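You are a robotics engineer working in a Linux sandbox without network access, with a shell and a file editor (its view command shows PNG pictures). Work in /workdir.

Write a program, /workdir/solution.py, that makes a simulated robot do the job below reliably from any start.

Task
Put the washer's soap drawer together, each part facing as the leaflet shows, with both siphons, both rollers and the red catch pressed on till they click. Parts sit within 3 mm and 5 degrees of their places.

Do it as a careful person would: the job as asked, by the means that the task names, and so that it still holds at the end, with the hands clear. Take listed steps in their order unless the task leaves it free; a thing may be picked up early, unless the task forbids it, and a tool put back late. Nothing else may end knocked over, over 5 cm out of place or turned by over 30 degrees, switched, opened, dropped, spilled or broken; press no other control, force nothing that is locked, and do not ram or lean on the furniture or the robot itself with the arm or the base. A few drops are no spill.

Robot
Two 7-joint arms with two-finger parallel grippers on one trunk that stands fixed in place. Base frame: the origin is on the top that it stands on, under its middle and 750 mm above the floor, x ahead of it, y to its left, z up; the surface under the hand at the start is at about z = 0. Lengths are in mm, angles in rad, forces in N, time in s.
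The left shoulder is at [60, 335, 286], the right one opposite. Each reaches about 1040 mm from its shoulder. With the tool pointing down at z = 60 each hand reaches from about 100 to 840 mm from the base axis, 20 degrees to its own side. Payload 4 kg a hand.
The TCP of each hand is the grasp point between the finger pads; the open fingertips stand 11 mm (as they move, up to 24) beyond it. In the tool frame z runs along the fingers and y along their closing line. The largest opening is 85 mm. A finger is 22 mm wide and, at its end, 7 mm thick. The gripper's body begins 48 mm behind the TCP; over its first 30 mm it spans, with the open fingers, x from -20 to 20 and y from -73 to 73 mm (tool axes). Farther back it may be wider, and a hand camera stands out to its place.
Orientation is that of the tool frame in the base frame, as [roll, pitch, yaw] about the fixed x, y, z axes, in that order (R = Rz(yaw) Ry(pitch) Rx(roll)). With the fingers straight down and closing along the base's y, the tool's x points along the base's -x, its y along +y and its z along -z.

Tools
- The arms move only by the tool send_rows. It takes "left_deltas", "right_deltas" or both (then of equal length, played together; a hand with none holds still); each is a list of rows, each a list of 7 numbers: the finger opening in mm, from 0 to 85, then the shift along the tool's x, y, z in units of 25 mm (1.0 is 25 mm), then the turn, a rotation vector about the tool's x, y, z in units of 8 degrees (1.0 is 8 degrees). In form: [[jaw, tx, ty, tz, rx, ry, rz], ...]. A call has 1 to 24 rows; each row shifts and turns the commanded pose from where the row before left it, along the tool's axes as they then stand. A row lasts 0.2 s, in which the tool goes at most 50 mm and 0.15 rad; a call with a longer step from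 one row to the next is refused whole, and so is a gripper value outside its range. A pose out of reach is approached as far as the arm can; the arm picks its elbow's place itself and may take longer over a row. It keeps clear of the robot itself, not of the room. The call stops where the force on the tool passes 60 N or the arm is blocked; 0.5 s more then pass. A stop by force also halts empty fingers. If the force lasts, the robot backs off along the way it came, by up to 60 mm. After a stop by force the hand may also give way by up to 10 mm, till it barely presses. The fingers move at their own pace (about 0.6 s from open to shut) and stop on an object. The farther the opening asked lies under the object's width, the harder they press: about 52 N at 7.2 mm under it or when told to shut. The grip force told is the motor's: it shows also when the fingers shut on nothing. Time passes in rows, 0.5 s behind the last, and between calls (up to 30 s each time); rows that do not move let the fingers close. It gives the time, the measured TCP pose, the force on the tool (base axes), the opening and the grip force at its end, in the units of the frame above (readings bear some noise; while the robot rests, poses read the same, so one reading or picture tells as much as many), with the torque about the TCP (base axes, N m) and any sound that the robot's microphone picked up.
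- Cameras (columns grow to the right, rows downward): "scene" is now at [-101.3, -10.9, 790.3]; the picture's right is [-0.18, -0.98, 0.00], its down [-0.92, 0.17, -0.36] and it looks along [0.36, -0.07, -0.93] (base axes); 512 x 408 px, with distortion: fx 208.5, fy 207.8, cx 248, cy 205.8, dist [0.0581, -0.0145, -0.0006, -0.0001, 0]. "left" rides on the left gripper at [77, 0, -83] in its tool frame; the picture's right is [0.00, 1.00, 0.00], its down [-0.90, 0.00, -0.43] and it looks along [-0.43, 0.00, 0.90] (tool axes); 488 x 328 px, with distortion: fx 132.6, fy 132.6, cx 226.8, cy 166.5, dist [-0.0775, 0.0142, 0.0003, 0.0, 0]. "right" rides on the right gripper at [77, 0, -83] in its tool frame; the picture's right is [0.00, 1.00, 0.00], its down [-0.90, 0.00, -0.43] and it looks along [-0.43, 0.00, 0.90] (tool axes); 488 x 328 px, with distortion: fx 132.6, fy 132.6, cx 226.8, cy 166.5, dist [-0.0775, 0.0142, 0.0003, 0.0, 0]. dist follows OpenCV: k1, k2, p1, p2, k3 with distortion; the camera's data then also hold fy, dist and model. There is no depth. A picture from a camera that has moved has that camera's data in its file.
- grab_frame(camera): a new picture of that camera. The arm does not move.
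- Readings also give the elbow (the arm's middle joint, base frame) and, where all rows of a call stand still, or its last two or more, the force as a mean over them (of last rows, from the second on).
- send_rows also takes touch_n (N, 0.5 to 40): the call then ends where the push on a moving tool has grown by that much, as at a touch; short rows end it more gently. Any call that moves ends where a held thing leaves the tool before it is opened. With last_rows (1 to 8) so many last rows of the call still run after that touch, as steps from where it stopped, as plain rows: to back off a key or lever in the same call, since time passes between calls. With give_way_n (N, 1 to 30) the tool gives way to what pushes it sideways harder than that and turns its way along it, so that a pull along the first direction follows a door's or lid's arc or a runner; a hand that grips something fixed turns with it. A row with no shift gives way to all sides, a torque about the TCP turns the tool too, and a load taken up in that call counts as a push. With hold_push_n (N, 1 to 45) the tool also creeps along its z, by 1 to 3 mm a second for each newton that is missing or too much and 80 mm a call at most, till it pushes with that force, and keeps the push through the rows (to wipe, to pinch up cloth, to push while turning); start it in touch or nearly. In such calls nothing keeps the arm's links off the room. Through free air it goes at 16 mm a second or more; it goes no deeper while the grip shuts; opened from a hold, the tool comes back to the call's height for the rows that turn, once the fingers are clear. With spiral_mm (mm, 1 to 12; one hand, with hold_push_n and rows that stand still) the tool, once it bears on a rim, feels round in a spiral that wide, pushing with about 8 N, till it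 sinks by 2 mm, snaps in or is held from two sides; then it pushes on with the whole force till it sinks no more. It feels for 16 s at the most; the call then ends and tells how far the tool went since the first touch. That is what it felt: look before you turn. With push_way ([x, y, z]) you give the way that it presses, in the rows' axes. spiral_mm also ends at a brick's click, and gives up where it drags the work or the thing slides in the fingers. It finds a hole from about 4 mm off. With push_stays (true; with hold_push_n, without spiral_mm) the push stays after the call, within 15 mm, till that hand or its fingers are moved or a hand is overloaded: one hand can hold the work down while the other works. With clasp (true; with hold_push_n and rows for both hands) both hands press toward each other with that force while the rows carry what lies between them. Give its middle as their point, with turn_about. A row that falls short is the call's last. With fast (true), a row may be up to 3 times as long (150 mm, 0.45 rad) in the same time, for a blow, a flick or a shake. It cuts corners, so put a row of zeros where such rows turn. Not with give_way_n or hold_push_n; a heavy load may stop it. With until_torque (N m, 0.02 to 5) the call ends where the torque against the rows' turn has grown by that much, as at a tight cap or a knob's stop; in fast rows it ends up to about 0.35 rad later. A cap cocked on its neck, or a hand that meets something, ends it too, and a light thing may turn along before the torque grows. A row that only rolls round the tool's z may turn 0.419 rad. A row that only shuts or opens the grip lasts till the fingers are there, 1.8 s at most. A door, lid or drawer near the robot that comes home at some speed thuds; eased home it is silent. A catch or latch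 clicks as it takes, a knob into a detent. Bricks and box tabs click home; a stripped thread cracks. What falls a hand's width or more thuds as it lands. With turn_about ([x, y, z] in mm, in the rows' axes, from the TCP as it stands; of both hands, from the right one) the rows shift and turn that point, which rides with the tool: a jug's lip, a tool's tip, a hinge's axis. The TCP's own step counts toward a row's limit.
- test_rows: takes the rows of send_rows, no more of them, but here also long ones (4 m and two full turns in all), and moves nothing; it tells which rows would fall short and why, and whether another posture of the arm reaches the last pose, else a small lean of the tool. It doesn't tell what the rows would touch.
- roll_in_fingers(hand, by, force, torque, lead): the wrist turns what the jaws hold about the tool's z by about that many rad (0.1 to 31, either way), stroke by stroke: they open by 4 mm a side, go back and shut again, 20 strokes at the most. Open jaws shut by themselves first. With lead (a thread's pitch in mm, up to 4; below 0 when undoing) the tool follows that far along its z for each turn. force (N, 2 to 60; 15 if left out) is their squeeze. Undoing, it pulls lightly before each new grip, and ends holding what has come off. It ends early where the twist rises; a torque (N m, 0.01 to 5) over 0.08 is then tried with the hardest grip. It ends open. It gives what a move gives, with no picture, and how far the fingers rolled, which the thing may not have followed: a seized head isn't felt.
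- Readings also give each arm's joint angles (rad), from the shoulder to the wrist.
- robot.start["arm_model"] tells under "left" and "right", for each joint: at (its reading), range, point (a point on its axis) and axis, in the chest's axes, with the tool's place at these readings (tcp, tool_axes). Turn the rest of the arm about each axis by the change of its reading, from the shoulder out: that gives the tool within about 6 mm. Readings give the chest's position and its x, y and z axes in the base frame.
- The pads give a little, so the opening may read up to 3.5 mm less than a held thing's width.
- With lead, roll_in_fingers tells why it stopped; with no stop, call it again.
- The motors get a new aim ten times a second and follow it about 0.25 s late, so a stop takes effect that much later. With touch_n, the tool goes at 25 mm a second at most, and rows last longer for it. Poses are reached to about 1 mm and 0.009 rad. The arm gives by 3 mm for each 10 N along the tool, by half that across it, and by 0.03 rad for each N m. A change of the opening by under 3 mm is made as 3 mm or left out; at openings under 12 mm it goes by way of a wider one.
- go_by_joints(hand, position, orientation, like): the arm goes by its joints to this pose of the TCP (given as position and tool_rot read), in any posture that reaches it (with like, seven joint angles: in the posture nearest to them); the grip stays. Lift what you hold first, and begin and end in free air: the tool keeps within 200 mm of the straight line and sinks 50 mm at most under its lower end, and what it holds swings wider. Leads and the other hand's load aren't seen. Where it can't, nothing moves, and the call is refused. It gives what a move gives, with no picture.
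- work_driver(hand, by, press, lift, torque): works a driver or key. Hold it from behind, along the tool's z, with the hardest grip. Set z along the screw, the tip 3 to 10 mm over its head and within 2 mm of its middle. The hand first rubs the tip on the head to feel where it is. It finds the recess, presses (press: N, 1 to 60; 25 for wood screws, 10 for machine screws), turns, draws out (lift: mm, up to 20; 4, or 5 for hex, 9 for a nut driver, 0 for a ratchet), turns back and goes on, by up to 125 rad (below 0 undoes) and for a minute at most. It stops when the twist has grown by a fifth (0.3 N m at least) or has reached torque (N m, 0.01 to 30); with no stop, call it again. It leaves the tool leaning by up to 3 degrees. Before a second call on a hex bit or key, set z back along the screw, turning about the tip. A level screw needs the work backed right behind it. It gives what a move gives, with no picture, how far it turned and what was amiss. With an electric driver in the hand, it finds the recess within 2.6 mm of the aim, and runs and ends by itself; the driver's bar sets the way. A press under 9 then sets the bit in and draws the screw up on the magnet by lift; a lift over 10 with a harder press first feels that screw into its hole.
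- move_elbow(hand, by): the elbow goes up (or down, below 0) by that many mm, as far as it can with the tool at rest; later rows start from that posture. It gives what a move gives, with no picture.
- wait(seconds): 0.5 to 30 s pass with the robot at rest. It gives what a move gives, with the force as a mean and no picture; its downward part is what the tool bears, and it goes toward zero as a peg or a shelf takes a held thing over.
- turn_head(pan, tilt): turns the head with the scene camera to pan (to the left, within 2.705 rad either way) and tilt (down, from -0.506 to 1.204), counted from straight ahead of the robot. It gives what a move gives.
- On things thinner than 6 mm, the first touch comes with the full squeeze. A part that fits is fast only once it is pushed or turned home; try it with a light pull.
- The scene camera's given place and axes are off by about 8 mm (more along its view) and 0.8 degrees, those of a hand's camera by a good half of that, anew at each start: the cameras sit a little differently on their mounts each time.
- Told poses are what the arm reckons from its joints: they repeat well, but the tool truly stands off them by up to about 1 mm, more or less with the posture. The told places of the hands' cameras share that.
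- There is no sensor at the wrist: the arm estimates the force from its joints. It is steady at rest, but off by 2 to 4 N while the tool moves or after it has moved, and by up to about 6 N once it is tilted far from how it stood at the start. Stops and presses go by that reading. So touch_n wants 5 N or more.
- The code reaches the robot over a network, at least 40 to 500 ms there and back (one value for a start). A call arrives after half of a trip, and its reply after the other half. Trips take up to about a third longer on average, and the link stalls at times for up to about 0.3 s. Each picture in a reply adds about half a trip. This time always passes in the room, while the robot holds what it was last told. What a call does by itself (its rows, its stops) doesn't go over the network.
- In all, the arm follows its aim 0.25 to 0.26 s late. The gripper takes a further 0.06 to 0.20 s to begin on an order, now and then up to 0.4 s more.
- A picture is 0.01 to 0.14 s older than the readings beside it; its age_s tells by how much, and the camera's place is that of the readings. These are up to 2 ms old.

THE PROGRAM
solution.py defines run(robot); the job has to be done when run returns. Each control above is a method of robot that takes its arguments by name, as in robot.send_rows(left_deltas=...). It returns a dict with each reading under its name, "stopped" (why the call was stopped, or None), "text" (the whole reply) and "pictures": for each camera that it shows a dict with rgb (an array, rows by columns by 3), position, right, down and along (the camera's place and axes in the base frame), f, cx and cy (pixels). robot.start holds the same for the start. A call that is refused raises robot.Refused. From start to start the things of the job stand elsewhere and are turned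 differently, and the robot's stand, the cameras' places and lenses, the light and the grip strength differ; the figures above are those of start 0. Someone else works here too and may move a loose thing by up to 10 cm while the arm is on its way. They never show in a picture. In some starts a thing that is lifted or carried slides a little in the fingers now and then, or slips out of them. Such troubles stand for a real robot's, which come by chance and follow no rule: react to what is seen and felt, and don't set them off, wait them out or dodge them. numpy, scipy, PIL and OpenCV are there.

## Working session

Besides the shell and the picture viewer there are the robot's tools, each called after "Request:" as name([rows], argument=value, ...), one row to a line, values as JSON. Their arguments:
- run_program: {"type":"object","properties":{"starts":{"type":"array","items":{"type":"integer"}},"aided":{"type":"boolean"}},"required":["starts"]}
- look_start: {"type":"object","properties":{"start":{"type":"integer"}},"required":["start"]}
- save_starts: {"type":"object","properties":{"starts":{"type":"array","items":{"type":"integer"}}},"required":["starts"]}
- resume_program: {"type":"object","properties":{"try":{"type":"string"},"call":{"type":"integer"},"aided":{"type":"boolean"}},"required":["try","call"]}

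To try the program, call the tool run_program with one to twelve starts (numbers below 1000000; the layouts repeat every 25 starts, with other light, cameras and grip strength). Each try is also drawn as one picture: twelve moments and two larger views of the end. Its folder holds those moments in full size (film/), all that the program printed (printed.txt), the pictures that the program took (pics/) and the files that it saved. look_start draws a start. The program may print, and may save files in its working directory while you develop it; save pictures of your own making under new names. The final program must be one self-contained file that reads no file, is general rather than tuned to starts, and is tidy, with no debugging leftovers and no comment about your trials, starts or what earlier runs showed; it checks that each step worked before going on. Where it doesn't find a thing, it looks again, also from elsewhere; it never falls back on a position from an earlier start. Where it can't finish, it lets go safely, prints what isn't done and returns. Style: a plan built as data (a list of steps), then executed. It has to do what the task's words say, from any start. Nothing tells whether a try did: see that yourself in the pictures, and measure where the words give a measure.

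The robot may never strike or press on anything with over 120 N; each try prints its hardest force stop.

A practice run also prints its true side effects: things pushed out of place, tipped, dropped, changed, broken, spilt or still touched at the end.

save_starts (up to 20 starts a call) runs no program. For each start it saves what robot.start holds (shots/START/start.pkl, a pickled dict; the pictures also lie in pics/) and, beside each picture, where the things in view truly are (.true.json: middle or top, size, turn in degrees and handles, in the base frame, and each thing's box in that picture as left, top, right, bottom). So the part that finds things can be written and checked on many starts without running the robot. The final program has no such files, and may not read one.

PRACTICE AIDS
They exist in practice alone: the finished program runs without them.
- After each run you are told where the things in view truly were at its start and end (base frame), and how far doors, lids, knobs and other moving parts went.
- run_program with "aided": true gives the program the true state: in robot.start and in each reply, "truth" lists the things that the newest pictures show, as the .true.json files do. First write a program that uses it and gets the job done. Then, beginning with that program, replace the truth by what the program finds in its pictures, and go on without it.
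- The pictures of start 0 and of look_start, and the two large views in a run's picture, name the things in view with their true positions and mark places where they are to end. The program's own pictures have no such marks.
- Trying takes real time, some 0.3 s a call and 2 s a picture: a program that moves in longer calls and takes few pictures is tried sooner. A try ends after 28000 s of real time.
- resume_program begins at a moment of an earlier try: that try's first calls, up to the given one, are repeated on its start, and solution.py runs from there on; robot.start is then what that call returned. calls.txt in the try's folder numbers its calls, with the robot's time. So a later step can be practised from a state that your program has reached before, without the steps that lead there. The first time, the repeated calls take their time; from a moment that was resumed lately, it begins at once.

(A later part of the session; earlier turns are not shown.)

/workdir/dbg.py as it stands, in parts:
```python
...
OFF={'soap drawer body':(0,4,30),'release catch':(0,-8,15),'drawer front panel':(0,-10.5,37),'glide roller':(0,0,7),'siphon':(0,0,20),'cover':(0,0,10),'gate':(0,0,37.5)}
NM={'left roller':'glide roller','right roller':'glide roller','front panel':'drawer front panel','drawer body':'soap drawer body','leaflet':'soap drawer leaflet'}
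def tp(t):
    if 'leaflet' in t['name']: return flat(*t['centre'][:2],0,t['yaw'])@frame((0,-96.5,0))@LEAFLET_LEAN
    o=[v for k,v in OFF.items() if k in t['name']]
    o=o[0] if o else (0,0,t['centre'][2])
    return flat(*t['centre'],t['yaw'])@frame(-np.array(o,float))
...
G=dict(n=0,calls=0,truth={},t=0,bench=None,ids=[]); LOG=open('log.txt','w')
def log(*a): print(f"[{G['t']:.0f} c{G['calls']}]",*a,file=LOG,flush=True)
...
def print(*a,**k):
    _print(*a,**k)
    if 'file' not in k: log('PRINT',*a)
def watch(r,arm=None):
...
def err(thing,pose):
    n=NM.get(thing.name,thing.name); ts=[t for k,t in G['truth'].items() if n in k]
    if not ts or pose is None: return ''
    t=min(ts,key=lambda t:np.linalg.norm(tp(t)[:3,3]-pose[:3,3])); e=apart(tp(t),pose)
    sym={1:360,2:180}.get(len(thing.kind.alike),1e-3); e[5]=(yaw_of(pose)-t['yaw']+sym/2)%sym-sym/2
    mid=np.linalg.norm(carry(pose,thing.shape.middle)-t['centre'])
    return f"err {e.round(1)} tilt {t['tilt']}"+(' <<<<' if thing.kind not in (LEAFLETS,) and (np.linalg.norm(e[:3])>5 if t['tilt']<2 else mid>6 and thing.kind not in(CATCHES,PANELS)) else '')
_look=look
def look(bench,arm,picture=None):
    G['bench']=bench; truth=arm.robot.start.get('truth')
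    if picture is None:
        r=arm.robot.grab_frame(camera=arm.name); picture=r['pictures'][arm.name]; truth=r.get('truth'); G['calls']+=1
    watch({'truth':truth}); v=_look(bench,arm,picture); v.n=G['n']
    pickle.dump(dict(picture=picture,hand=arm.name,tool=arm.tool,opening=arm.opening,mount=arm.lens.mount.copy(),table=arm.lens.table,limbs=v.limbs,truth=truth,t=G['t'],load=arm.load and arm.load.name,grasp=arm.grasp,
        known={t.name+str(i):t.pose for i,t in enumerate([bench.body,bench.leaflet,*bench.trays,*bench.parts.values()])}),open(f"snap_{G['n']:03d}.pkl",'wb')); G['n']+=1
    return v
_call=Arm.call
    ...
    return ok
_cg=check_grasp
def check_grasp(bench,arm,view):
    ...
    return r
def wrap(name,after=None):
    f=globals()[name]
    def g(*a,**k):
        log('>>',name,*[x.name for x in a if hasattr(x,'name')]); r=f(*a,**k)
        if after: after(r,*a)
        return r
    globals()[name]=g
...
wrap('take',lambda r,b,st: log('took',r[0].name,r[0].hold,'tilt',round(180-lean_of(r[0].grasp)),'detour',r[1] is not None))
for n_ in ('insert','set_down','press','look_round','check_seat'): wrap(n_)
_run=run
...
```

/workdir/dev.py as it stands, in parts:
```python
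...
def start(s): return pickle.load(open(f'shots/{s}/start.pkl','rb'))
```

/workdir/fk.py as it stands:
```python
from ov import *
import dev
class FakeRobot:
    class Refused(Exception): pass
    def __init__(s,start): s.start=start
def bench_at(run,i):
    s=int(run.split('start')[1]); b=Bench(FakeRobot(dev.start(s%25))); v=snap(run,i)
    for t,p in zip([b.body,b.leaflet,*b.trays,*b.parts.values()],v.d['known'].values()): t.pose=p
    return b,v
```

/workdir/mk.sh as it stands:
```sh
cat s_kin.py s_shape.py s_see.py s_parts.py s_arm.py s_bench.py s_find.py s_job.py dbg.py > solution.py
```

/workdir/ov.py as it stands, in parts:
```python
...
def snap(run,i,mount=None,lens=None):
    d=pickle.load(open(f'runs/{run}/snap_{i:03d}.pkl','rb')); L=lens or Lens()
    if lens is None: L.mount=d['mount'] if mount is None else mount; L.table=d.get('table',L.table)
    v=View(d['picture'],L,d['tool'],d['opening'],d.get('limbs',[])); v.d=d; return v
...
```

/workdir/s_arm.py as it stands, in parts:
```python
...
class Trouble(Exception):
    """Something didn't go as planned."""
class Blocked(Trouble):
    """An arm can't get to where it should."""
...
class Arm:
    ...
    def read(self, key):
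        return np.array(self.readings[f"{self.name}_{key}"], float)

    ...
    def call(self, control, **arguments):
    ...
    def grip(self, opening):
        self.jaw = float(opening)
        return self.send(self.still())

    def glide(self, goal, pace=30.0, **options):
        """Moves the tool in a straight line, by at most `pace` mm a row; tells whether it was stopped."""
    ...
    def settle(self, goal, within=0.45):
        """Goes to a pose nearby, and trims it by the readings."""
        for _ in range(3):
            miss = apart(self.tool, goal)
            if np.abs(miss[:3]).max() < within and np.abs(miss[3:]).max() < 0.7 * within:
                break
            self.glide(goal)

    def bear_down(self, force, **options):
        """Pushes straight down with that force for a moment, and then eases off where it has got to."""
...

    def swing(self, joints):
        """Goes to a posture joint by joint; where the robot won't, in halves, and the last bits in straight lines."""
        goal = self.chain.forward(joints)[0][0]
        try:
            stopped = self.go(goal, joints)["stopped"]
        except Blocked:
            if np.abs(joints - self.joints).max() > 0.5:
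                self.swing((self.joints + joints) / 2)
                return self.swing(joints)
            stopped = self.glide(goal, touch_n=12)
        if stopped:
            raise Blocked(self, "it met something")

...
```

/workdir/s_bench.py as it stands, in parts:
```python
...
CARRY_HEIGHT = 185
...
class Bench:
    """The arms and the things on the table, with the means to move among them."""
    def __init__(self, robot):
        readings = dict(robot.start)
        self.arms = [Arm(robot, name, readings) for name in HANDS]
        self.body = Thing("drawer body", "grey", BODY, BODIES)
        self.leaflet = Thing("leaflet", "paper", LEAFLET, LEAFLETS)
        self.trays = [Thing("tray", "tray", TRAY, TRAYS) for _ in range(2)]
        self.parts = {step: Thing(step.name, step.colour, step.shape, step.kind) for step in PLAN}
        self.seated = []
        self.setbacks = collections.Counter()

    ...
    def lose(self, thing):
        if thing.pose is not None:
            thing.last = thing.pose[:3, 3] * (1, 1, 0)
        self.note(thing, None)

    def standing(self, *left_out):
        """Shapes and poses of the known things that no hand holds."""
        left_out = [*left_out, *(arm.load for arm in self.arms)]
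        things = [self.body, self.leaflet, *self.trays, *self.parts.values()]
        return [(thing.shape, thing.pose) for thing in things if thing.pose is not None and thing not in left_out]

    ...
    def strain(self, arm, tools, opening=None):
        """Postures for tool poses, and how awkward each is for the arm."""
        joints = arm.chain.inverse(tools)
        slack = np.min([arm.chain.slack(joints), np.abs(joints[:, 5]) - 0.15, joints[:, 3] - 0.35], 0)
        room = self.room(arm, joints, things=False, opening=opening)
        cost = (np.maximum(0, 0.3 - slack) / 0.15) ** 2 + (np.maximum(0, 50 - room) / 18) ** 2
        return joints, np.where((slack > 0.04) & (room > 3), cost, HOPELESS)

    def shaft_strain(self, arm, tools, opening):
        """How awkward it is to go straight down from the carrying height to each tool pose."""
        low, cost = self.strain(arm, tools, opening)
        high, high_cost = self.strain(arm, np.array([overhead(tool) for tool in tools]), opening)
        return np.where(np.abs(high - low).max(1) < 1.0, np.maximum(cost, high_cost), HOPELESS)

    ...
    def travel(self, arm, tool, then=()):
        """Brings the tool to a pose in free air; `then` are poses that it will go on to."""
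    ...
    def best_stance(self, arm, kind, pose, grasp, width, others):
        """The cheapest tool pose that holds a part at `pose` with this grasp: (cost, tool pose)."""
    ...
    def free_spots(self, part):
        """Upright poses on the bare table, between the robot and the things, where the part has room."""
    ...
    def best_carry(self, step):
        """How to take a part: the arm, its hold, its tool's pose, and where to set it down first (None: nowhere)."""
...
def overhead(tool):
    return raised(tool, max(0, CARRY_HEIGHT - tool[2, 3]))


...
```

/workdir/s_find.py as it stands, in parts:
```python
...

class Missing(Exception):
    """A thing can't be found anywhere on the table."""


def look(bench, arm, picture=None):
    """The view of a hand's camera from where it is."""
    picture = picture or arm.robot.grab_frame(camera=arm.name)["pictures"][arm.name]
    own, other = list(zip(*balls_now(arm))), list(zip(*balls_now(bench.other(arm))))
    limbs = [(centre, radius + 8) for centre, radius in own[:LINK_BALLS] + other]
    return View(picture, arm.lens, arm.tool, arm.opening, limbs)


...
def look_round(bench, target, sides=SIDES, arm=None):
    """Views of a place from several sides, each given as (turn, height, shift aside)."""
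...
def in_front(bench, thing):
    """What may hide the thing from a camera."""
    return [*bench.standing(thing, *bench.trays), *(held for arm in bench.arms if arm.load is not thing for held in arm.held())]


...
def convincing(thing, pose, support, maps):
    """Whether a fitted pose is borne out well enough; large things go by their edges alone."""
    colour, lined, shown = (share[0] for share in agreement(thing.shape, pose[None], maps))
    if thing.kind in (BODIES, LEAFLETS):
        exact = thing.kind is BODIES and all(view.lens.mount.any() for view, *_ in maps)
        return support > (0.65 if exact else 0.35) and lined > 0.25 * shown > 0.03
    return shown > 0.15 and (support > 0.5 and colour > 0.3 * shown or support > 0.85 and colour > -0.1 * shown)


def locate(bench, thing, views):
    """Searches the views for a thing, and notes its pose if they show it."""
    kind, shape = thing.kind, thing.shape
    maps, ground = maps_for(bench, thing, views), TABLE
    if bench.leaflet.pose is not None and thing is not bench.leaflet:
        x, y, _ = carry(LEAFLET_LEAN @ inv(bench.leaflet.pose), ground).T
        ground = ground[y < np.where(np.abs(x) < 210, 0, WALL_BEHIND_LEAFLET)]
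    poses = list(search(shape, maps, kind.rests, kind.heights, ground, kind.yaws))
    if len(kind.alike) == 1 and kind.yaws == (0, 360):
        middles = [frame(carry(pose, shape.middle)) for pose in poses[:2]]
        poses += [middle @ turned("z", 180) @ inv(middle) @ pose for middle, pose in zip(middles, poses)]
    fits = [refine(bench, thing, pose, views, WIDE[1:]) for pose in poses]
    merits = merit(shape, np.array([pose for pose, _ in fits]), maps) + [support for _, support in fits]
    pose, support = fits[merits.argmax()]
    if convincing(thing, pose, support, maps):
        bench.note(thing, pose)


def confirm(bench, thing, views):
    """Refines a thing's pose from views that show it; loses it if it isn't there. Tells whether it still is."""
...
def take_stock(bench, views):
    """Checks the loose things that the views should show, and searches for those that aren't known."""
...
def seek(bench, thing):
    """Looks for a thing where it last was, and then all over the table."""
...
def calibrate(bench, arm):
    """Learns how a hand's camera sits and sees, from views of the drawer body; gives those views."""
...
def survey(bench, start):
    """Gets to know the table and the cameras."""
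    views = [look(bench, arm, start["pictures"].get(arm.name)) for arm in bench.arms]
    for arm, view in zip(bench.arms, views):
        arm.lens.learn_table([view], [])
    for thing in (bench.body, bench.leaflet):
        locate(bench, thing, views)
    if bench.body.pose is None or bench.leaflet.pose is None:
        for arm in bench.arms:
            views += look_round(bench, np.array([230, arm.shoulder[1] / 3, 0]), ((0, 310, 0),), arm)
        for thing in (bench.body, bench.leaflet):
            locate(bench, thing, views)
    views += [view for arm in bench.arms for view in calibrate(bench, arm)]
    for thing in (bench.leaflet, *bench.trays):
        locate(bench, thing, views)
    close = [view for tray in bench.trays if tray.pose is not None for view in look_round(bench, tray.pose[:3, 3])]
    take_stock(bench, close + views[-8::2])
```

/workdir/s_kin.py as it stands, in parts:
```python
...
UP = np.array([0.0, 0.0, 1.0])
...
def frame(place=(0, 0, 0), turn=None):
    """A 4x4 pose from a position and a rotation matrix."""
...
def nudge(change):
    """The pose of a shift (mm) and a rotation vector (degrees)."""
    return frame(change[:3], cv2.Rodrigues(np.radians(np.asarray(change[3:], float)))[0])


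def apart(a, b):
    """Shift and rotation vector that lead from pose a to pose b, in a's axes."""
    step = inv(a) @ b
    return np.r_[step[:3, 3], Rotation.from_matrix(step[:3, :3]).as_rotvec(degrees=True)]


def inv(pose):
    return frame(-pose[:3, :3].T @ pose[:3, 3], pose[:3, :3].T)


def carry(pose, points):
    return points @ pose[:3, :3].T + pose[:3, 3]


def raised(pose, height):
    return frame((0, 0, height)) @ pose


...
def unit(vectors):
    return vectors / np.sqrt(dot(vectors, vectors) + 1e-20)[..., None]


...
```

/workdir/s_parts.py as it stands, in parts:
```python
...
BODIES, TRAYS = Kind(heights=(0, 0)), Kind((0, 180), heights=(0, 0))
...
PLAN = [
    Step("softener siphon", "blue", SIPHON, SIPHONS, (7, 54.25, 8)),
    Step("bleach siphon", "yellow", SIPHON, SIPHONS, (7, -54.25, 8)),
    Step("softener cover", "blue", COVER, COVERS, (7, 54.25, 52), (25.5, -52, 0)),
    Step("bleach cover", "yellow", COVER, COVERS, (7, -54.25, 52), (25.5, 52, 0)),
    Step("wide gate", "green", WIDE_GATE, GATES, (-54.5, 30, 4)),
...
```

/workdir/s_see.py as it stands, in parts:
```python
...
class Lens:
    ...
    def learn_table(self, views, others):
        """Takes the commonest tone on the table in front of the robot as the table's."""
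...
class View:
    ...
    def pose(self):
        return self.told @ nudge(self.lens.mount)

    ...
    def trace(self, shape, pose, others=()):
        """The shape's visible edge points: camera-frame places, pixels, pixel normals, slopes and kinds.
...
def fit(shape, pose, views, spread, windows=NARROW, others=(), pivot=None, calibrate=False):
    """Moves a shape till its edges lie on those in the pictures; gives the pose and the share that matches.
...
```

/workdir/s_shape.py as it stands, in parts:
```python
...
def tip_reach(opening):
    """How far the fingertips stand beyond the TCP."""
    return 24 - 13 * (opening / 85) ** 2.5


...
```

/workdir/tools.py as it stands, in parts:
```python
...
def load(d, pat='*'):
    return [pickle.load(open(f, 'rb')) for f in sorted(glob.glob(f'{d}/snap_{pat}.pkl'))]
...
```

```bash
cd /workdir && python - <<'E'
def sub(f,a,b):
    s=open(f).read(); assert s.count(a)==1,(f,a,s.count(a)); open(f,'w').write(s.replace(a,b))
sub('s_arm.py','def swing(self, joints):','def swing(self, joints, halvings=3):')
sub('s_arm.py','''            if np.abs(joints - self.joints).max() > 0.5:
                self.swing((self.joints + joints) / 2)
                return self.swing(joints)
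''','''            if halvings and np.abs(joints - self.joints).max() > 0.5:
                self.swing((self.joints + joints) / 2, halvings - 1)
                return self.swing(joints, halvings - 1)
''')
sub('s_bench.py','''        self.seated = []
''','''        self.seated, self.unclicked = [], []
''')
sub('s_find.py','picture = picture or arm.robot.grab_frame(camera=arm.name)["pictures"][arm.name]','picture = picture or arm.call(arm.robot.grab_frame, camera=arm.name)["pictures"][arm.name]')
sub('s_find.py','''        return support > (0.65 if exact else 0.35) and lined > 0.25 * shown > 0.03''','''        return support > (0.65 if exact else 0.35) and lined > (0.25 if thing.kind is BODIES else 0.33) * shown > 0.03''')
sub('s_find.py','''    if bench.leaflet.pose is not None and thing is not bench.leaflet:
''','''    if thing is bench.leaflet:
        ground = ground[np.abs(np.linalg.norm(ground - bench.body.pose[:3, 3], axis=1) - 310) < 120]
    elif bench.leaflet.pose is not None:
''')
s=open('s_find.py').read()
a=s.index('    for thing in (bench.body, bench.leaflet):\n        locate(bench, thing, views)\n    if bench.body.pose is None or'); b=s.index('    views += [view for arm in bench.arms for view in calibrate')
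s=s[:a]+'''    for reach, aside in ((230, 0.3), (260, 0.8), (200, -0.2), (None, None)):
        for thing in (bench.body, bench.leaflet):
            if thing.pose is None and (thing is bench.body or bench.body.pose is not None):
                locate(bench, thing, views)
        if bench.leaflet.pose is not None or reach is None:
            break
        bench.lose(bench.body)
        for arm in bench.arms:
            views += look_round(bench, np.array([reach, aside * arm.shoulder[1], 0]), ((0, 310, 0),), arm)
'''+s[b:]
open('s_find.py','w').write(s)
E
cat > s_job.py <<'E'


# ---------------------------------------------------------------- handling the parts

LOOK_HEIGHT = 135
SLIDE = 9.5             # how far a part may have slid down between the pads
SEATED = np.array([0.7, 0.7, 0.7, 0.5, 0.5, 0.5])
ATTEMPTS = 6


def backed(tool, distance):
    """The tool's pose drawn upward, square to its closing line."""
    return frame(distance * unit(UP - tool[2, 1] * tool[:3, 1])) @ tool


def rise(arm):
    """Draws the hand out of whatever it is in, and up to the carrying height."""
    if arm.tool[2, 3] < CARRY_HEIGHT - 10:
        arm.glide(backed(arm.tool, 20), 8)
        arm.glide(overhead(arm.tool))


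def check_load(bench, arm):
    """Makes sure that the part is still between the fingers."""
    if not -2.6 < arm.opening - arm.hold.width < 1.3:
        part = arm.load
        let_go(arm, arm.tool @ inv(arm.grasp))
        bench.lose(part)
        raise Trouble("it isn't in the fingers")


def let_go(arm, pose):
    """Opens the fingers round a part that is now at the pose."""
    arm.grip(arm.hold.width + 9)
    arm.load.pose, arm.load = pose, None


def take(bench, step):
    """Picks a part up; gives the arm, and the spot where it has to be set down for another grasp, if any."""
    part = bench.parts[step]
    arm, hold, tool, spot = bench.best_carry(step)
    grasp, planned = inv(part.pose) @ tool, part.pose
    above = raised(tool, max(LOOK_HEIGHT - tool[2, 3], hold.depth + 25))
    asides = []
    for side in (1, -1):
        options = np.array([frame(side * shift * unit(tool[:3, 1] * (1, 1, 0))) @ above for shift in (75, 40, 15)])
        asides.append(options[(bench.strain(arm, options)[1] + (0, 4, 12)).argmin()])
    bench.travel(arm, asides[0], [asides[1], tool])
    views = [look(bench, arm)]
    arm.jaw = min(85, hold.width + 14)
    arm.glide(asides[1], 40)
    views.append(look(bench, arm))
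    if not confirm(bench, part, views):
        raise Trouble("it isn't where it was seen")
    if np.abs(apart(planned, part.pose)[:5]).max() > 9:
        raise Trouble("it lies otherwise than it seemed")
    arm.jaw = hold.width + 9
    arm.glide(above, 40)
    if arm.glide(backed(part.pose @ grasp, hold.depth + 6), touch_n=10):
        bench.lose(part)
        raise Trouble("something is in the way above it")
    if not confirm(bench, part, [*views, look(bench, arm)]):
        raise Trouble("it isn't where it was seen")
    tool = part.pose @ grasp
    if arm.glide(tool, 10, touch_n=8) and np.linalg.norm(apart(arm.tool, tool)[:3]) > 2.5:
        bench.lose(part)
        raise Trouble("the fingers don't get round it")
    arm.settle(tool, 0.7)
    arm.grip(0)
    arm.load, arm.hold, arm.grasp = part, hold, grasp @ nudge(apart(tool, arm.tool) * (1, 0, 1, 0, 1, 0))
    check_load(bench, arm)
    rise(arm)
    check_load(bench, arm)
    return arm, spot


def set_down(bench, arm, spot=None):
    """Stands the held part on a free spot of the table."""
    if spot is None:
        spots = bench.free_spots(arm.load)
        spot = spots[bench.shaft_strain(arm, spots @ arm.grasp, arm.opening).argmin()]
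    tool = spot @ arm.grasp
    bench.travel(arm, overhead(tool), [tool])
    check_load(bench, arm)
    arm.glide(raised(tool, SLIDE + 6), touch_n=10)
    arm.glide(raised(tool, -4), 5, touch_n=6)
    let_go(arm, spot)
    rise(arm)


def fetch(bench, step):
    """Gets a part into a hand that can bring it to its seat, and gives that arm."""
    for _ in range(3):
        seek(bench, bench.parts[step])
        arm, spot = take(bench, step)
        if spot is None:
            return arm
        set_down(bench, arm, spot)
    raise Trouble("no grasp suits its seat")


def cornered(step, outward, height, lean):
    """A shift in the drawer's frame that dips a plate's leading corner and moves it toward its two walls."""
    sx, sy, _ = np.sign(step.corner)
    corner = np.add(step.seat, step.corner)
    return frame(corner + (sx * outward, sy * outward, height)) @ nudge(lean * np.array([0, 0, 0, -4 * sy, 7 * sx, 0])) @ frame(-corner)


def insert(bench, step, arm):
    """Brings the held part down into its seat, and lets go only once it is there."""
    kind = step.kind
    _, tool = bench.best_stance(arm, kind, bench.seat(step), arm.grasp, arm.hold.width, bench.standing())
    if tool is None:
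        raise Blocked(arm, "it can't reach the seat with this grasp")
    home = inv(bench.body.pose) @ tool @ inv(arm.grasp)

    def seated(shift=frame()):
        return bench.body.pose @ shift @ home @ arm.grasp

    def height():
        return arm.tool[2, 3] - seated()[2, 3]

    bench.travel(arm, overhead(tool), [tool])
    onto_wall = 5 * np.sign(step.corner[0]) if step.corner else 0
    for above in (kind.entry + SLIDE + 7, kind.entry + SLIDE):
        check_load(bench, arm)
        if not confirm(bench, bench.body, [look(bench, arm)]):
            raise Trouble("the drawer body isn't where it was seen")
        if arm.glide(seated(frame((onto_wall, 0, above))), touch_n=10):
            raise Trouble("something is in the way of its seat")
    arm.clicked = False
    if step.corner:
        arm.glide(seated(frame((onto_wall, 0, kind.entry - 5))), 5, touch_n=10)
        arm.grasp = raised(arm.grasp, np.clip(height() - kind.entry, -2, SLIDE))
        arm.glide(seated(frame((onto_wall, 0, kind.entry + 4))))
        arm.settle(seated(cornered(step, -2.5, kind.entry + 3, 1)))
        for stage in ((-2.5, 4.5, 1), (2.5, 4.5, 1), (2, 2, 0.4), (1.5, -3, 0)):
            if arm.glide(seated(cornered(step, *stage)), 5, touch_n=7):
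                break
    else:
        arm.settle(seated(frame(above * UP)))
        arm.glide(seated(frame(-3 * UP)), 5, touch_n=7)
        if height() > SLIDE:
            arm.bear_down(10, spiral_mm=2.5)
    check_load(bench, arm)
    if height() > (2.8 if step.corner else SLIDE):
        raise Trouble("it doesn't go in")
    if kind.clicks:
        arm.bear_down(min(40, 0.8 * arm.read("grip_force")))
    let_go(arm, bench.seat(step))
    bench.seated.append(step)
    arm.glide(raised(arm.tool, 30), 10)


def press(bench, step, arm):
    """Presses a part with the shut fingertips till it clicks."""
    top = carry(bench.seat(step), step.shape.points[:, 2].max() * UP)
    edge = np.array([11 * np.clip(-arm.tool[2, 0] / 0.08, -1, 1), 0, tip_reach(0)])
    tool = frame(top - arm.tool[:3, :3] @ edge, arm.tool[:3, :3])
    arm.grip(0)
    arm.glide(raised(tool, 8))
    arm.glide(raised(tool, -3), 5, touch_n=7)
    arm.bear_down(55)
    arm.glide(raised(tool, 30), 10)


def looks_seated(bench, step, views):
    """Whether the views show the part in its seat, as far as they show the seat."""
    seat, others = bench.seat(step), in_front(bench, bench.parts[step])
    shown = sum(len(view.trace(step.shape, seat, others)[0]) for view in views)
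    return shown < 0.15 * len(step.shape.open_edges) * len(views) or fit(step.shape, seat, views, SEATED, (1.5, 1.5), others)[1] > 0.5


def check_seats(bench, steps, views=()):
    """Looks whether parts are in their seats, from other sides if in doubt; those that aren't are lost."""
    for _ in range(2):
        seek(bench, bench.body)
        views = views or look_round(bench, bench.body.pose[:3, 3])
        if views and confirm(bench, bench.body, views):
            steps = [step for step in steps if not looks_seated(bench, step, views)]
            if not steps:
                return
        views = ()
    for step in steps if bench.body.pose is not None else ():
        bench.seated.remove(step)
        bench.lose(bench.parts[step])


def fit_part(bench, step):
    """One go at a step, from wherever things stand."""
    seek(bench, bench.body)
    arm = next((arm for arm in bench.arms if arm.load), None) or fetch(bench, step)
    insert(bench, step, arm)
    views = [look(bench, arm)]
    for _ in range(2):
        if step.kind.clicks and not arm.clicked:
            press(bench, step, arm)
    if step.kind.clicks and not arm.clicked:
        bench.unclicked.append(step)
    rise(arm)
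    check_seats(bench, [step], [*views, look(bench, arm)])
    if step not in bench.seated:
        raise Trouble("it isn't seen in its seat")


def back_off(bench, empty_hands):
    """Lifts the hands clear, and sets down what they hold if asked to."""
    for arm in bench.arms:
        with contextlib.suppress(Trouble):
            rise(arm)
            if arm.load and empty_hands:
                set_down(bench, arm)


def carry_out(bench, step):
    """Tries a step till it is done, with a fresh grasp after every second failure."""
    for attempt in range(ATTEMPTS):
        if step in bench.seated:
            return
        try:
            fit_part(bench, step)
        except Trouble as trouble:
            print(f"{step.name}: {trouble}")
            if isinstance(trouble, Blocked):
                bench.setbacks[trouble.arm, bench.parts[step]] += 1
            back_off(bench, empty_hands=attempt % 2 or isinstance(trouble, Missing))
            if isinstance(trouble, Missing):
                return


def run(robot):
    bench = Bench(robot)
    try:
        survey(bench, robot.start)
        for _ in range(2):
            for step in PLAN:
                carry_out(bench, step)
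            check_seats(bench, list(bench.seated))
            if len(bench.seated) == len(PLAN):
                break
    except Trouble as trouble:
        print(trouble)
    back_off(bench, empty_hands=True)
    undone = [step.name for step in PLAN if step not in bench.seated or step in bench.unclicked]
    print("not done: " + ", ".join(undone) if undone else "done")
E
python - <<'E'
def sub(f,a,b):
    s=open(f).read(); assert s.count(a)==1,(f,a,s.count(a)); open(f,'w').write(s.replace(a,b))
sub('/workdir/s_find.py','class Missing(Exception):','class Missing(Trouble):')
s=open('/workdir/dbg.py').read()
a=s.index('_cg=check_grasp'); b=s.index('def wrap(')
s=s[:a]+'''_ls=looks_seated
def looks_seated(bench,step,views):
    ok=_ls(bench,step,views); seat,others=bench.seat(step),in_front(bench,bench.parts[step])
    sh=sum(len(v.trace(step.shape,seat,others)[0]) for v in views)/len(step.shape.open_edges)/len(views)
    log(f"seatcheck {step.name} {'ok' if ok else 'NO'} v{[v.n for v in views]} shown {sh:.2f} s0 {fit(step.shape,seat,views,SEATED,(1.5,1.5),others)[1]:.2f} {err(bench.parts[step],seat)}")
    return ok
_cl=check_load
def check_load(bench,arm):
    if arm.load and G['truth']:
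        n=NM.get(arm.load.name,arm.load.name); ts=[t for k,t in G['truth'].items() if n in k]
    return _cl(bench,arm)
'''+s[b:]
s=s[:s.index('_cl=check_load')]+s[s.index('def wrap('):]
s=s.replace("'look_round','check_seat')","'look_round','check_seats')")
s=s.replace("""        r=arm.robot.grab_frame(camera=arm.name); picture=r['pictures'][arm.name]; truth=r.get('truth'); G['calls']+=1
    watch({'truth':truth}); v=_look(bench,arm,picture); v.n=G['n']
""","""        r=_call(arm,arm.robot.grab_frame,camera=arm.name); picture=r['pictures'][arm.name]; truth=r.get('truth'); G['calls']+=1
        if 'heard' in r['text']: log('  LOOK',r['text'][:200])
    watch({'truth':truth}); v=_look(bench,arm,picture); v.n=G['n']
    if arm.load and truth:
        ts=[t for t in truth if NM.get(arm.load.name,arm.load.name) in t['name']]
        if ts:
            t=min(ts,key=lambda t:np.linalg.norm(t['centre']-arm.tool[:3,3])); o=[x for k,x in OFF.items() if k in t['name']][0]
            log('inhand',arm.load.name,(np.array(t['centre'])-carry(arm.tool@inv(arm.grasp),np.array(o,float))).round(1),'tilt',t['tilt'])
""")
open('/workdir/dbg.py','w').write(s)
E
sh mk.sh && python -c "import solution" && sed -n '/^def survey/,$p' s_find.py
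```

```text
def survey(bench, start):
    """Gets to know the table and the cameras."""
    views = [look(bench, arm, start["pictures"].get(arm.name)) for arm in bench.arms]
    for arm, view in zip(bench.arms, views):
        arm.lens.learn_table([view], [])
    for reach, aside in ((230, 0.3), (260, 0.8), (200, -0.2), (None, None)):
        for thing in (bench.body, bench.leaflet):
            if thing.pose is None and (thing is bench.body or bench.body.pose is not None):
                locate(bench, thing, views)
        if bench.leaflet.pose is not None or reach is None:
            break
        bench.lose(bench.body)
        for arm in bench.arms:
            views += look_round(bench, np.array([reach, aside * arm.shoulder[1], 0]), ((0, 310, 0),), arm)
    views += [view for arm in bench.arms for view in calibrate(bench, arm)]
    for thing in (bench.leaflet, *bench.trays):
        locate(bench, thing, views)
    close = [view for tray in bench.trays if tray.pose is not None for view in look_round(bench, tray.pose[:3, 3])]
    take_stock(bench, close + views[-8::2])
```

```bash
cd /workdir && python - <<'E'
s=open('s_find.py').read()
a=s.index('def survey')
s=s[:a]+'''def find_landmarks(bench, views):
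    """Searches the views for the drawer body and the leaflet near it; tells whether they show both."""
    locate(bench, bench.body, views)
    if bench.body.pose is not None:
        locate(bench, bench.leaflet, views)
    return bench.leaflet.pose is not None


def survey(bench, start):
    """Gets to know the table and the cameras."""
    views = [look(bench, arm, start["pictures"].get(arm.name)) for arm in bench.arms]
    for arm, view in zip(bench.arms, views):
        arm.lens.learn_table([view], [])
    lookouts = [(230, 0.3), (260, 0.8), (200, -0.2)]
    while not find_landmarks(bench, views) and lookouts:
        reach, aside = lookouts.pop(0)
        for arm in bench.arms:
            views += look_round(bench, np.array([reach, aside * arm.shoulder[1], 0]), ((0, 310, 0),), arm)
    views += [view for arm in bench.arms for view in calibrate(bench, arm)]
    for thing in (bench.leaflet, *bench.trays):
        locate(bench, thing, views)
    close = [view for tray in bench.trays if tray.pose is not None for view in look_round(bench, tray.pose[:3, 3])]
    take_stock(bench, close + views[-8::2])
'''
open('s_find.py','w').write(s)
E
sh mk.sh; cat d1.py; cat > d2.py <<'E'
from fk import *
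import sys
for run in sys.argv[1:]:
    s=int(run.split('start')[1]); b=Bench(FakeRobot(dev.start(s%25)))
    vs=[snap(run,i,mount=np.zeros(6)) for i in (0,1)]
    for v in vs: v.lens.learn_table([v],[])
    ok=find_landmarks(b,vs); T={t['name']:t for t in vs[0].d['truth']}
    out=[]
    for th,n in ((b.body,'soap drawer body'),(b.leaflet,'soap drawer leaflet')):
        out.append(None if th.pose is None or n not in T else apart(tp(T[n]),th.pose).round(0))
    print(run,ok,*out,flush=True)
E
OMP_NUM_THREADS=1 python d2.py 019_start14 018_start13 019_start15 019_start19 018_start2
```

```text
from ov import *
from dev import *
import sys
class R: pass
_c=convincing
def convincing(thing,pose,support,maps):
    ok=_c(thing,pose,support,maps); c,l,sh=(x[0] for x in agreement(thing.shape,pose[None],maps)); e=apart(tp(T[NM[thing.name]]),pose)
    print(f"| {thing.name[-4:]} {int(ok)} sup {support:.2f} col {c/sh:5.2f} lin {l/sh:.2f} sh {sh:.2f} err {np.linalg.norm(e[:3]):3.0f} {np.linalg.norm(e[3:]):3.0f}",end=' '); return ok
import ov; ov.convincing=convincing
for s in range(int(sys.argv[1]),int(sys.argv[2])):
    r=R(); r.start=start(s); b=Bench(r); T={t['name']:t for t in truths(s)}; print(s,end=' ')
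    V=[look(b,arm,r.start['pictures'][arm.name]) for arm in b.arms]
    for arm,v in zip(b.arms,V): arm.lens.learn_table([v],[])
    for th in (b.body,b.leaflet): locate(b,th,V)
    print(flush=True)
019_start14 True [ 6. -2.  0. -0.  0. -1.] [ 4.  5.  4. -0. -0.  0.]
018_start13 True [ 1.  5.  0.  0. -0. -0.] [-13.   6.   4.  -0.   0.  -0.]
019_start15 True [-3. -1.  0.  0. -0. -1.] [-6.  2.  1.  0. -0.  0.]
019_start19 True [ 1.  1.  0. -0. -0.  1.] [-0.  2.  2.  0.  0. -0.]
018_start2 True [ 7.  0.  0.  0. -0. -0.] [ 9. -6. -4.  0.  0. -0.]
```

Request:
run_program(starts=[2,14,15,19], aided=true)

```text
start 2: the program ran to its end; ended at 714 s after 336 calls; force stops 0; side effects: none; picture: runs/021_start2/film.png
truly, at the start (base frame, mm): soap drawer body middle [294.0, -194.0, 30.0], turned -169.0 degrees; softener cover middle [306.0, 140.0, 22.0], turned 89.0 degrees; bleach cover middle [431.0, 165.0, 18.0], turned -171.0 degrees; wide gate middle [403.0, 57.0, 42.0], turned -82.0 degrees; narrow gate middle [390.0, 148.0, 42.0], turned -82.0 degrees; drawer front panel middle [328.0, -555.0, 41.0], turned -5.0 degrees; softener siphon middle [217.0, 32.0, 24.0], turned -82.0 degrees; bleach siphon middle [204.0, 121.0, 24.0], turned -82.0 degrees; glide roller middle [256.0, -458.0, 11.0], turned -95.0 degrees; glide roller middle [331.0, -464.0, 11.0], turned -95.0 degrees; release catch middle [407.0, -470.0, 19.0], turned -95.0 degrees; soap drawer leaflet middle [585.0, -200.0, 133.0], turned -90.0 degrees; soap drawer trim tray middle [331.0, -519.0, 6.0], turned -95.0 degrees; soap drawer insert tray middle [300.0, 90.0, 10.0], turned -82.0 degrees
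truly, at the end (base frame, mm): soap drawer body middle [295.0, -199.0, 30.0], turned -169.0 degrees; softener cover middle [298.0, -250.0, 62.0], turned -169.0 degrees; bleach cover middle [277.0, -143.0, 62.0], turned -169.0 degrees; wide gate middle [354.0, -215.0, 42.0], turned 11.0 degrees; narrow gate middle [230.0, -188.0, 42.0], turned -169.0 degrees; drawer front panel middle [268.0, -65.0, 38.0], turned -169.0 degrees; glide roller middle [252.0, -333.0, 53.0], turned -156.0 degrees; release catch middle [316.0, -308.0, 61.0], turned -169.0 degrees; soap drawer leaflet middle [585.0, -200.0, 133.0], turned -90.0 degrees; soap drawer insert tray middle [299.0, 90.0, 10.0], turned -82.0 degrees; soap drawer trim tray middle [331.0, -519.0, 6.0], turned -95.0 degrees
truly, parts that move: spray bottle trigger turns from 0 (shut) to 20 (open) degrees: -0 at the start, -0 to -0 on the way, -0 at the end
left roller: it isn't where it was seen
done
TRUTH OK []
sim 712s real 880s

start 14: the program ran to its end; ended at 755 s after 362 calls; force stops 0; side effects: none; picture: runs/021_start14/film.png
truly, at the start (base frame, mm): soap drawer body middle [259.0, -122.0, 30.0], turned 148.0 degrees; softener cover middle [302.0, 233.0, 21.0], turned -65.0 degrees; bleach cover middle [272.0, 114.0, 21.0], turned -141.0 degrees; wide gate middle [376.0, 162.0, 42.0], turned -94.0 degrees; narrow gate middle [382.0, 254.0, 42.0], turned -94.0 degrees; drawer front panel middle [273.0, -460.0, 41.0], turned 2.0 degrees; softener siphon middle [189.0, 175.0, 24.0], turned -94.0 degrees; bleach siphon middle [194.0, 265.0, 24.0], turned -94.0 degrees; glide roller middle [191.0, -416.0, 11.0], turned -82.0 degrees; glide roller middle [265.0,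 -370.0, 11.0], turned -88.0 degrees; release catch middle [342.0, -367.0, 19.0], turned -88.0 degrees; soap drawer leaflet middle [532.0, -163.0, 133.0], turned -90.0 degrees; soap drawer trim tray middle [272.0, -424.0, 6.0], turned -88.0 degrees; soap drawer insert tray middle [281.0, 215.0, 10.0], turned -94.0 degrees
truly, at the end (base frame, mm): soap drawer body middle [262.0, -125.0, 30.0], turned 151.0 degrees; softener cover middle [233.0, -166.0, 62.0], turned 151.0 degrees; bleach cover middle [284.0, -71.0, 62.0], turned 151.0 degrees; wide gate middle [297.0, -175.0, 42.0], turned -28.0 degrees; narrow gate middle [220.0, -76.0, 42.0], turned -28.0 degrees; drawer front panel middle [328.0, -5.0, 38.0], turned 151.0 degrees; glide roller middle [144.0, -201.0, 53.0], turned -83.0 degrees; glide roller middle [263.0, -266.0, 53.0], turned 40.0 degrees; release catch middle [209.0, -223.0, 61.0], turned 151.0 degrees; soap drawer leaflet middle [532.0, -163.0, 133.0], turned -90.0 degrees; soap drawer insert tray middle [281.0, 215.0, 10.0], turned -94.0 degrees; soap drawer trim tray middle [272.0, -425.0, 6.0], turned -89.0 degrees
truly, parts that move: spray bottle trigger turns from 0 (shut) to 20 (open) degrees: -0 at the start, -0 to -0 on the way, -0 at the end
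done
TRUTH OK []
sim 754s real 1073s

start 15: the program ran to its end; ended at 858 s after 376 calls; force stops 0; side effects: none; picture: runs/021_start15/film.png
truly, at the start (base frame, mm): soap drawer body middle [272.0, -102.0, 30.0], turned -88.0 degrees; softener cover middle [242.0, 261.0, 21.0], turned -14.0 degrees; bleach cover middle [263.0, 98.0, 22.0], turned 169.0 degrees; wide gate middle [373.0, 154.0, 42.0], turned -78.0 degrees; narrow gate middle [354.0, 244.0, 42.0], turned -78.0 degrees; drawer front panel middle [263.0, -561.0, 41.0], turned -16.0 degrees; softener siphon middle [188.0, 118.0, 24.0], turned -78.0 degrees; bleach siphon middle [170.0, 206.0, 24.0], turned -78.0 degrees; glide roller middle [193.0, -427.0, 11.0], turned 117.0 degrees; glide roller middle [283.0, -473.0, 11.0], turned -106.0 degrees; release catch middle [357.0, -494.0, 19.0], turned -106.0 degrees; soap drawer leaflet middle [528.0, -147.0, 133.0], turned -91.0 degrees; spray bottle trigger middle [400.0, -798.0, 97.0], turned to -0.0 degrees (shut 0.0, open 20.0); soap drawer trim tray middle [273.0, -527.0, 6.0], turned -106.0 degrees; soap drawer insert tray middle [267.0, 180.0, 10.0], turned -78.0 degrees
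truly, at the end (base frame, mm): soap drawer body middle [275.0, -101.0, 30.0], turned -90.0 degrees; softener cover middle [324.0, -109.0, 62.0], turned -90.0 degrees; bleach cover middle [216.0, -108.0, 62.0], turned -90.0 degrees; wide gate middle [302.0, -47.0, 42.0], turned -90.0 degrees; narrow gate middle [251.0, -162.0, 42.0], turned 89.0 degrees; drawer front panel middle [138.0, -99.0, 38.0], turned -90.0 degrees; glide roller middle [397.0, -170.0, 53.0], turned -10.0 degrees; glide roller middle [399.0, -34.0, 53.0], turned 109.0 degrees; release catch middle [386.0, -102.0, 61.0], turned -90.0 degrees; soap drawer leaflet middle [528.0, -147.0, 133.0], turned -91.0 degrees; soap drawer insert tray middle [267.0, 180.0, 10.0], turned -78.0 degrees
truly, parts that move: spray bottle trigger turns from 0 (shut) to 20 (open) degrees: -0 at the start, -0 to -0 on the way, -0 at the end
right roller: it isn't in the fingers
right roller: the left arm is blocked: it fell short
right roller: the right arm is blocked: it can't reach the seat with this grasp
right roller: the right arm is blocked: it can't reach the seat with this grasp
done
TRUTH OK []
sim 856s real 1113s

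start 19: the program ran to its end; ended at 735 s after 315 calls; force stops 0; side effects: none; picture: runs/021_start19/film.png
truly, at the start (base frame, mm): soap drawer body middle [240.0, -82.0, 30.0], turned -126.0 degrees; softener cover middle [286.0, 281.0, 20.0], turned -90.0 degrees; bleach cover middle [257.0, 172.0, 21.0], turned 175.0 degrees; wide gate middle [369.0, 221.0, 42.0], turned -86.0 degrees; narrow gate middle [363.0, 313.0, 42.0], turned -86.0 degrees; drawer front panel middle [270.0, -416.0, 41.0], turned 0.0 degrees; softener siphon middle [181.0, 211.0, 24.0], turned -86.0 degrees; bleach siphon middle [175.0, 301.0, 24.0], turned -86.0 degrees; glide roller middle [238.0, -514.0, 7.0], turned 134.0 degrees; glide roller middle [265.0, -325.0, 11.0], turned -90.0 degrees; release catch middle [342.0, -325.0, 19.0], turned -90.0 degrees; soap drawer leaflet middle [526.0, -20.0, 133.0], turned -87.0 degrees; soap drawer trim tray middle [270.0, -380.0, 6.0], turned -90.0 degrees
truly, at the end (base frame, mm): soap drawer body middle [244.0, -78.0, 30.0], turned -127.0 degrees; softener cover middle [279.0, -114.0, 62.0], turned -127.0 degrees; bleach cover middle [193.0, -49.0, 62.0], turned -127.0 degrees; wide gate middle [298.0, -51.0, 42.0], turned 53.0 degrees; narrow gate middle [188.0, -113.0, 42.0], turned 53.0 degrees; drawer front panel middle [135.0, 4.0, 38.0], turned -127.0 degrees; glide roller middle [302.0, -207.0, 53.0], turned 141.0 degrees; glide roller middle [383.0, -98.0, 53.0], turned 7.0 degrees; release catch middle [333.0, -145.0, 61.0], turned -127.0 degrees; soap drawer leaflet middle [526.0, -20.0, 133.0], turned -87.0 degrees; soap drawer insert tray middle [268.0, 262.0, 10.0], turned -86.0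 degrees; soap drawer trim tray middle [270.0, -380.0, 6.0], turned -90.0 degrees
truly, parts that move: spray bottle trigger turns from 0 (shut) to 20 (open) degrees: -0 at the start, -0 to -0 on the way, -0 at the end
done
TRUTH OK []
sim 734s real 1015s
```

```bash
cd /workdir; python sm.py 021 | cut -c1-220; grep -h seatcheck runs/021*/log.txt | awk '{print $4,$5,$(NF-12),$0}' | grep -o "seatcheck.*s0 [0-9.]*" | sed 's/v\[.*\]//' | sort | awk '{printf "%s | ", $0} NR%4==0{print ""}' | sed 's/seatcheck //g'
```

```text
021_start14 ss:* bs:* sc: bc: wg: ng: lr:S(-1.5,0.7,-8.7)* rr:S(3.7,0.8,0.0)* rc:S(2.5,0.9,0.0)P* fp:
     [565 c281] ~~MOVED release catch [342.0, -367.0, 19.0] -88.0 0 -> [341.0, 58.0, 15.0] -30.0 0 [0.0, 30.0] 
     [640 c318] confirm drawer body NO v[80, 81] sup 0.51 col 0.84 lin 0.68 shown 0.47 [ 263.4 -119.2 0. 151.4 0. ] err [ 0.6 -2.2 0. -0. -0. -0.6] tilt 0 
021_start15 ss:* bs:* sc: bc: wg: ng: lr:S(1.8,-2.2,0.0)* rr: rr: rr:S(-1.5,0.7,-8.7)* rc:* fp:
     [538 c235] REFUSED Blocked('the left arm is blocked: it found no way there; nothing moved') x6
     [567 c249] PRINT right roller: it isn't in the fingers 
     [628 c265] PRINT right roller: the left arm is blocked: it fell short 
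     [655 c279] PRINT right roller: the right arm is blocked: it can't reach the seat with this grasp x2
021_start19 ss:S(2.0,1.3,0.0)* bs:S(0.4,-2.3,-0.2)* sc: bc: wg: ng: lr:S(2.0,1.8,-0.1)* rr:* rc:* fp:
021_start2 ss:* bs:* sc: bc: wg: ng: lr:* rr:* rc:* fp:
     [123 c30] locate bleach cover NO v[4, 6, 8] sup 0.68 col 0.19 lin 0.34 shown 0.81 [ 425.9 165.8 3.9 -172.5 4.3] err [ 4.9 -1.6 -4.1 1.1 -4.2 -1.5] tilt 19 <<<< 
     [484 c212] confirm left roller NO v[61, 62, 63] sup 0.66 col 0.21 lin 0.40 shown 1.00 [ 330.9 -463.7 4. 163.8 0. ] err [-45.7 57.8 0. 0. 0. -0. ] tilt 0 <<<< 
     [484 c212] PRINT left roller: it isn't where it was seen 
bleach cover ok  shown 0.11 s0 0.92 | bleach cover ok  shown 0.12 s0 0.83 | bleach cover ok  shown 0.13 s0 0.80 | bleach cover ok  shown 0.13 s0 0.87 | 
bleach cover ok  shown 0.13 s0 0.88 | bleach cover ok  shown 0.13 s0 0.88 | bleach cover ok  shown 0.13 s0 0.93 | bleach cover ok  shown 0.16 s0 0.88 | 
bleach siphon ok  shown 0.00 s0 0.00 | bleach siphon ok  shown 0.00 s0 0.00 | bleach siphon ok  shown 0.00 s0 0.00 | bleach siphon ok  shown 0.00 s0 0.00 | 
bleach siphon ok  shown 1.03 s0 0.97 | bleach siphon ok  shown 1.05 s0 0.94 | bleach siphon ok  shown 1.27 s0 0.97 | bleach siphon ok  shown 1.29 s0 0.98 | 
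front panel ok  shown 0.41 s0 0.63 | front panel ok  shown 0.43 s0 0.65 | front panel ok  shown 0.43 s0 0.81 | front panel ok  shown 0.44 s0 0.76 | 
front panel ok  shown 0.47 s0 0.88 | front panel ok  shown 0.49 s0 0.94 | front panel ok  shown 0.50 s0 0.90 | front panel ok  shown 0.54 s0 0.93 | 
left roller ok  shown 0.34 s0 0.87 | left roller ok  shown 0.54 s0 0.80 | left roller ok  shown 0.54 s0 0.90 | left roller ok  shown 0.56 s0 0.86 | 
left roller ok  shown 0.57 s0 0.91 | left roller ok  shown 0.58 s0 0.90 | left roller ok  shown 0.59 s0 0.76 | left roller ok  shown 0.63 s0 0.91 | 
narrow gate ok  shown 0.15 s0 0.76 | narrow gate ok  shown 0.15 s0 0.86 | narrow gate ok  shown 0.17 s0 0.73 | narrow gate ok  shown 0.17 s0 0.74 | 
narrow gate ok  shown 0.17 s0 0.76 | narrow gate ok  shown 0.17 s0 0.81 | narrow gate ok  shown 0.17 s0 0.92 | narrow gate ok  shown 0.26 s0 0.78 | 
release catch ok  shown 0.32 s0 0.85 | release catch ok  shown 0.32 s0 0.85 | release catch ok  shown 0.34 s0 0.87 | release catch ok  shown 0.35 s0 0.81 | 
release catch ok  shown 0.42 s0 0.77 | release catch ok  shown 0.42 s0 0.83 | release catch ok  shown 0.42 s0 0.84 | release catch ok  shown 0.42 s0 0.88 | 
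right roller ok  shown 0.39 s0 0.85 | right roller ok  shown 0.43 s0 0.91 | right roller ok  shown 0.50 s0 0.91 | right roller ok  shown 0.54 s0 0.87 | 
right roller ok  shown 0.62 s0 0.84 | right roller ok  shown 0.64 s0 0.88 | right roller ok  shown 0.64 s0 0.94 | right roller ok  shown 0.64 s0 0.94 | 
softener cover ok  shown 0.13 s0 0.81 | softener cover ok  shown 0.13 s0 0.83 | softener cover ok  shown 0.13 s0 0.90 | softener cover ok  shown 0.14 s0 0.68 | 
softener cover ok  shown 0.14 s0 0.73 | softener cover ok  shown 0.14 s0 0.83 | softener cover ok  shown 0.14 s0 0.90 | softener cover ok  shown 0.16 s0 0.88 | 
softener siphon ok  shown 0.04 s0 0.58 | softener siphon ok  shown 0.07 s0 0.92 | softener siphon ok  shown 0.07 s0 0.92 | softener siphon ok  shown 0.07 s0 0.92 | 
softener siphon ok  shown 1.22 s0 0.98 | softener siphon ok  shown 1.29 s0 0.96 | softener siphon ok  shown 1.34 s0 0.98 | softener siphon ok  shown 1.38 s0 0.95 | 
wide gate ok  shown 0.17 s0 0.77 | wide gate ok  shown 0.17 s0 0.85 | wide gate ok  shown 0.17 s0 0.86 | wide gate ok  shown 0.18 s0 0.99 | 
wide gate ok  shown 0.19 s0 0.77 | wide gate ok  shown 0.19 s0 0.86 | wide gate ok  shown 0.19 s0 0.98 | wide gate ok  shown 0.28 s0 0.89 | 
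```

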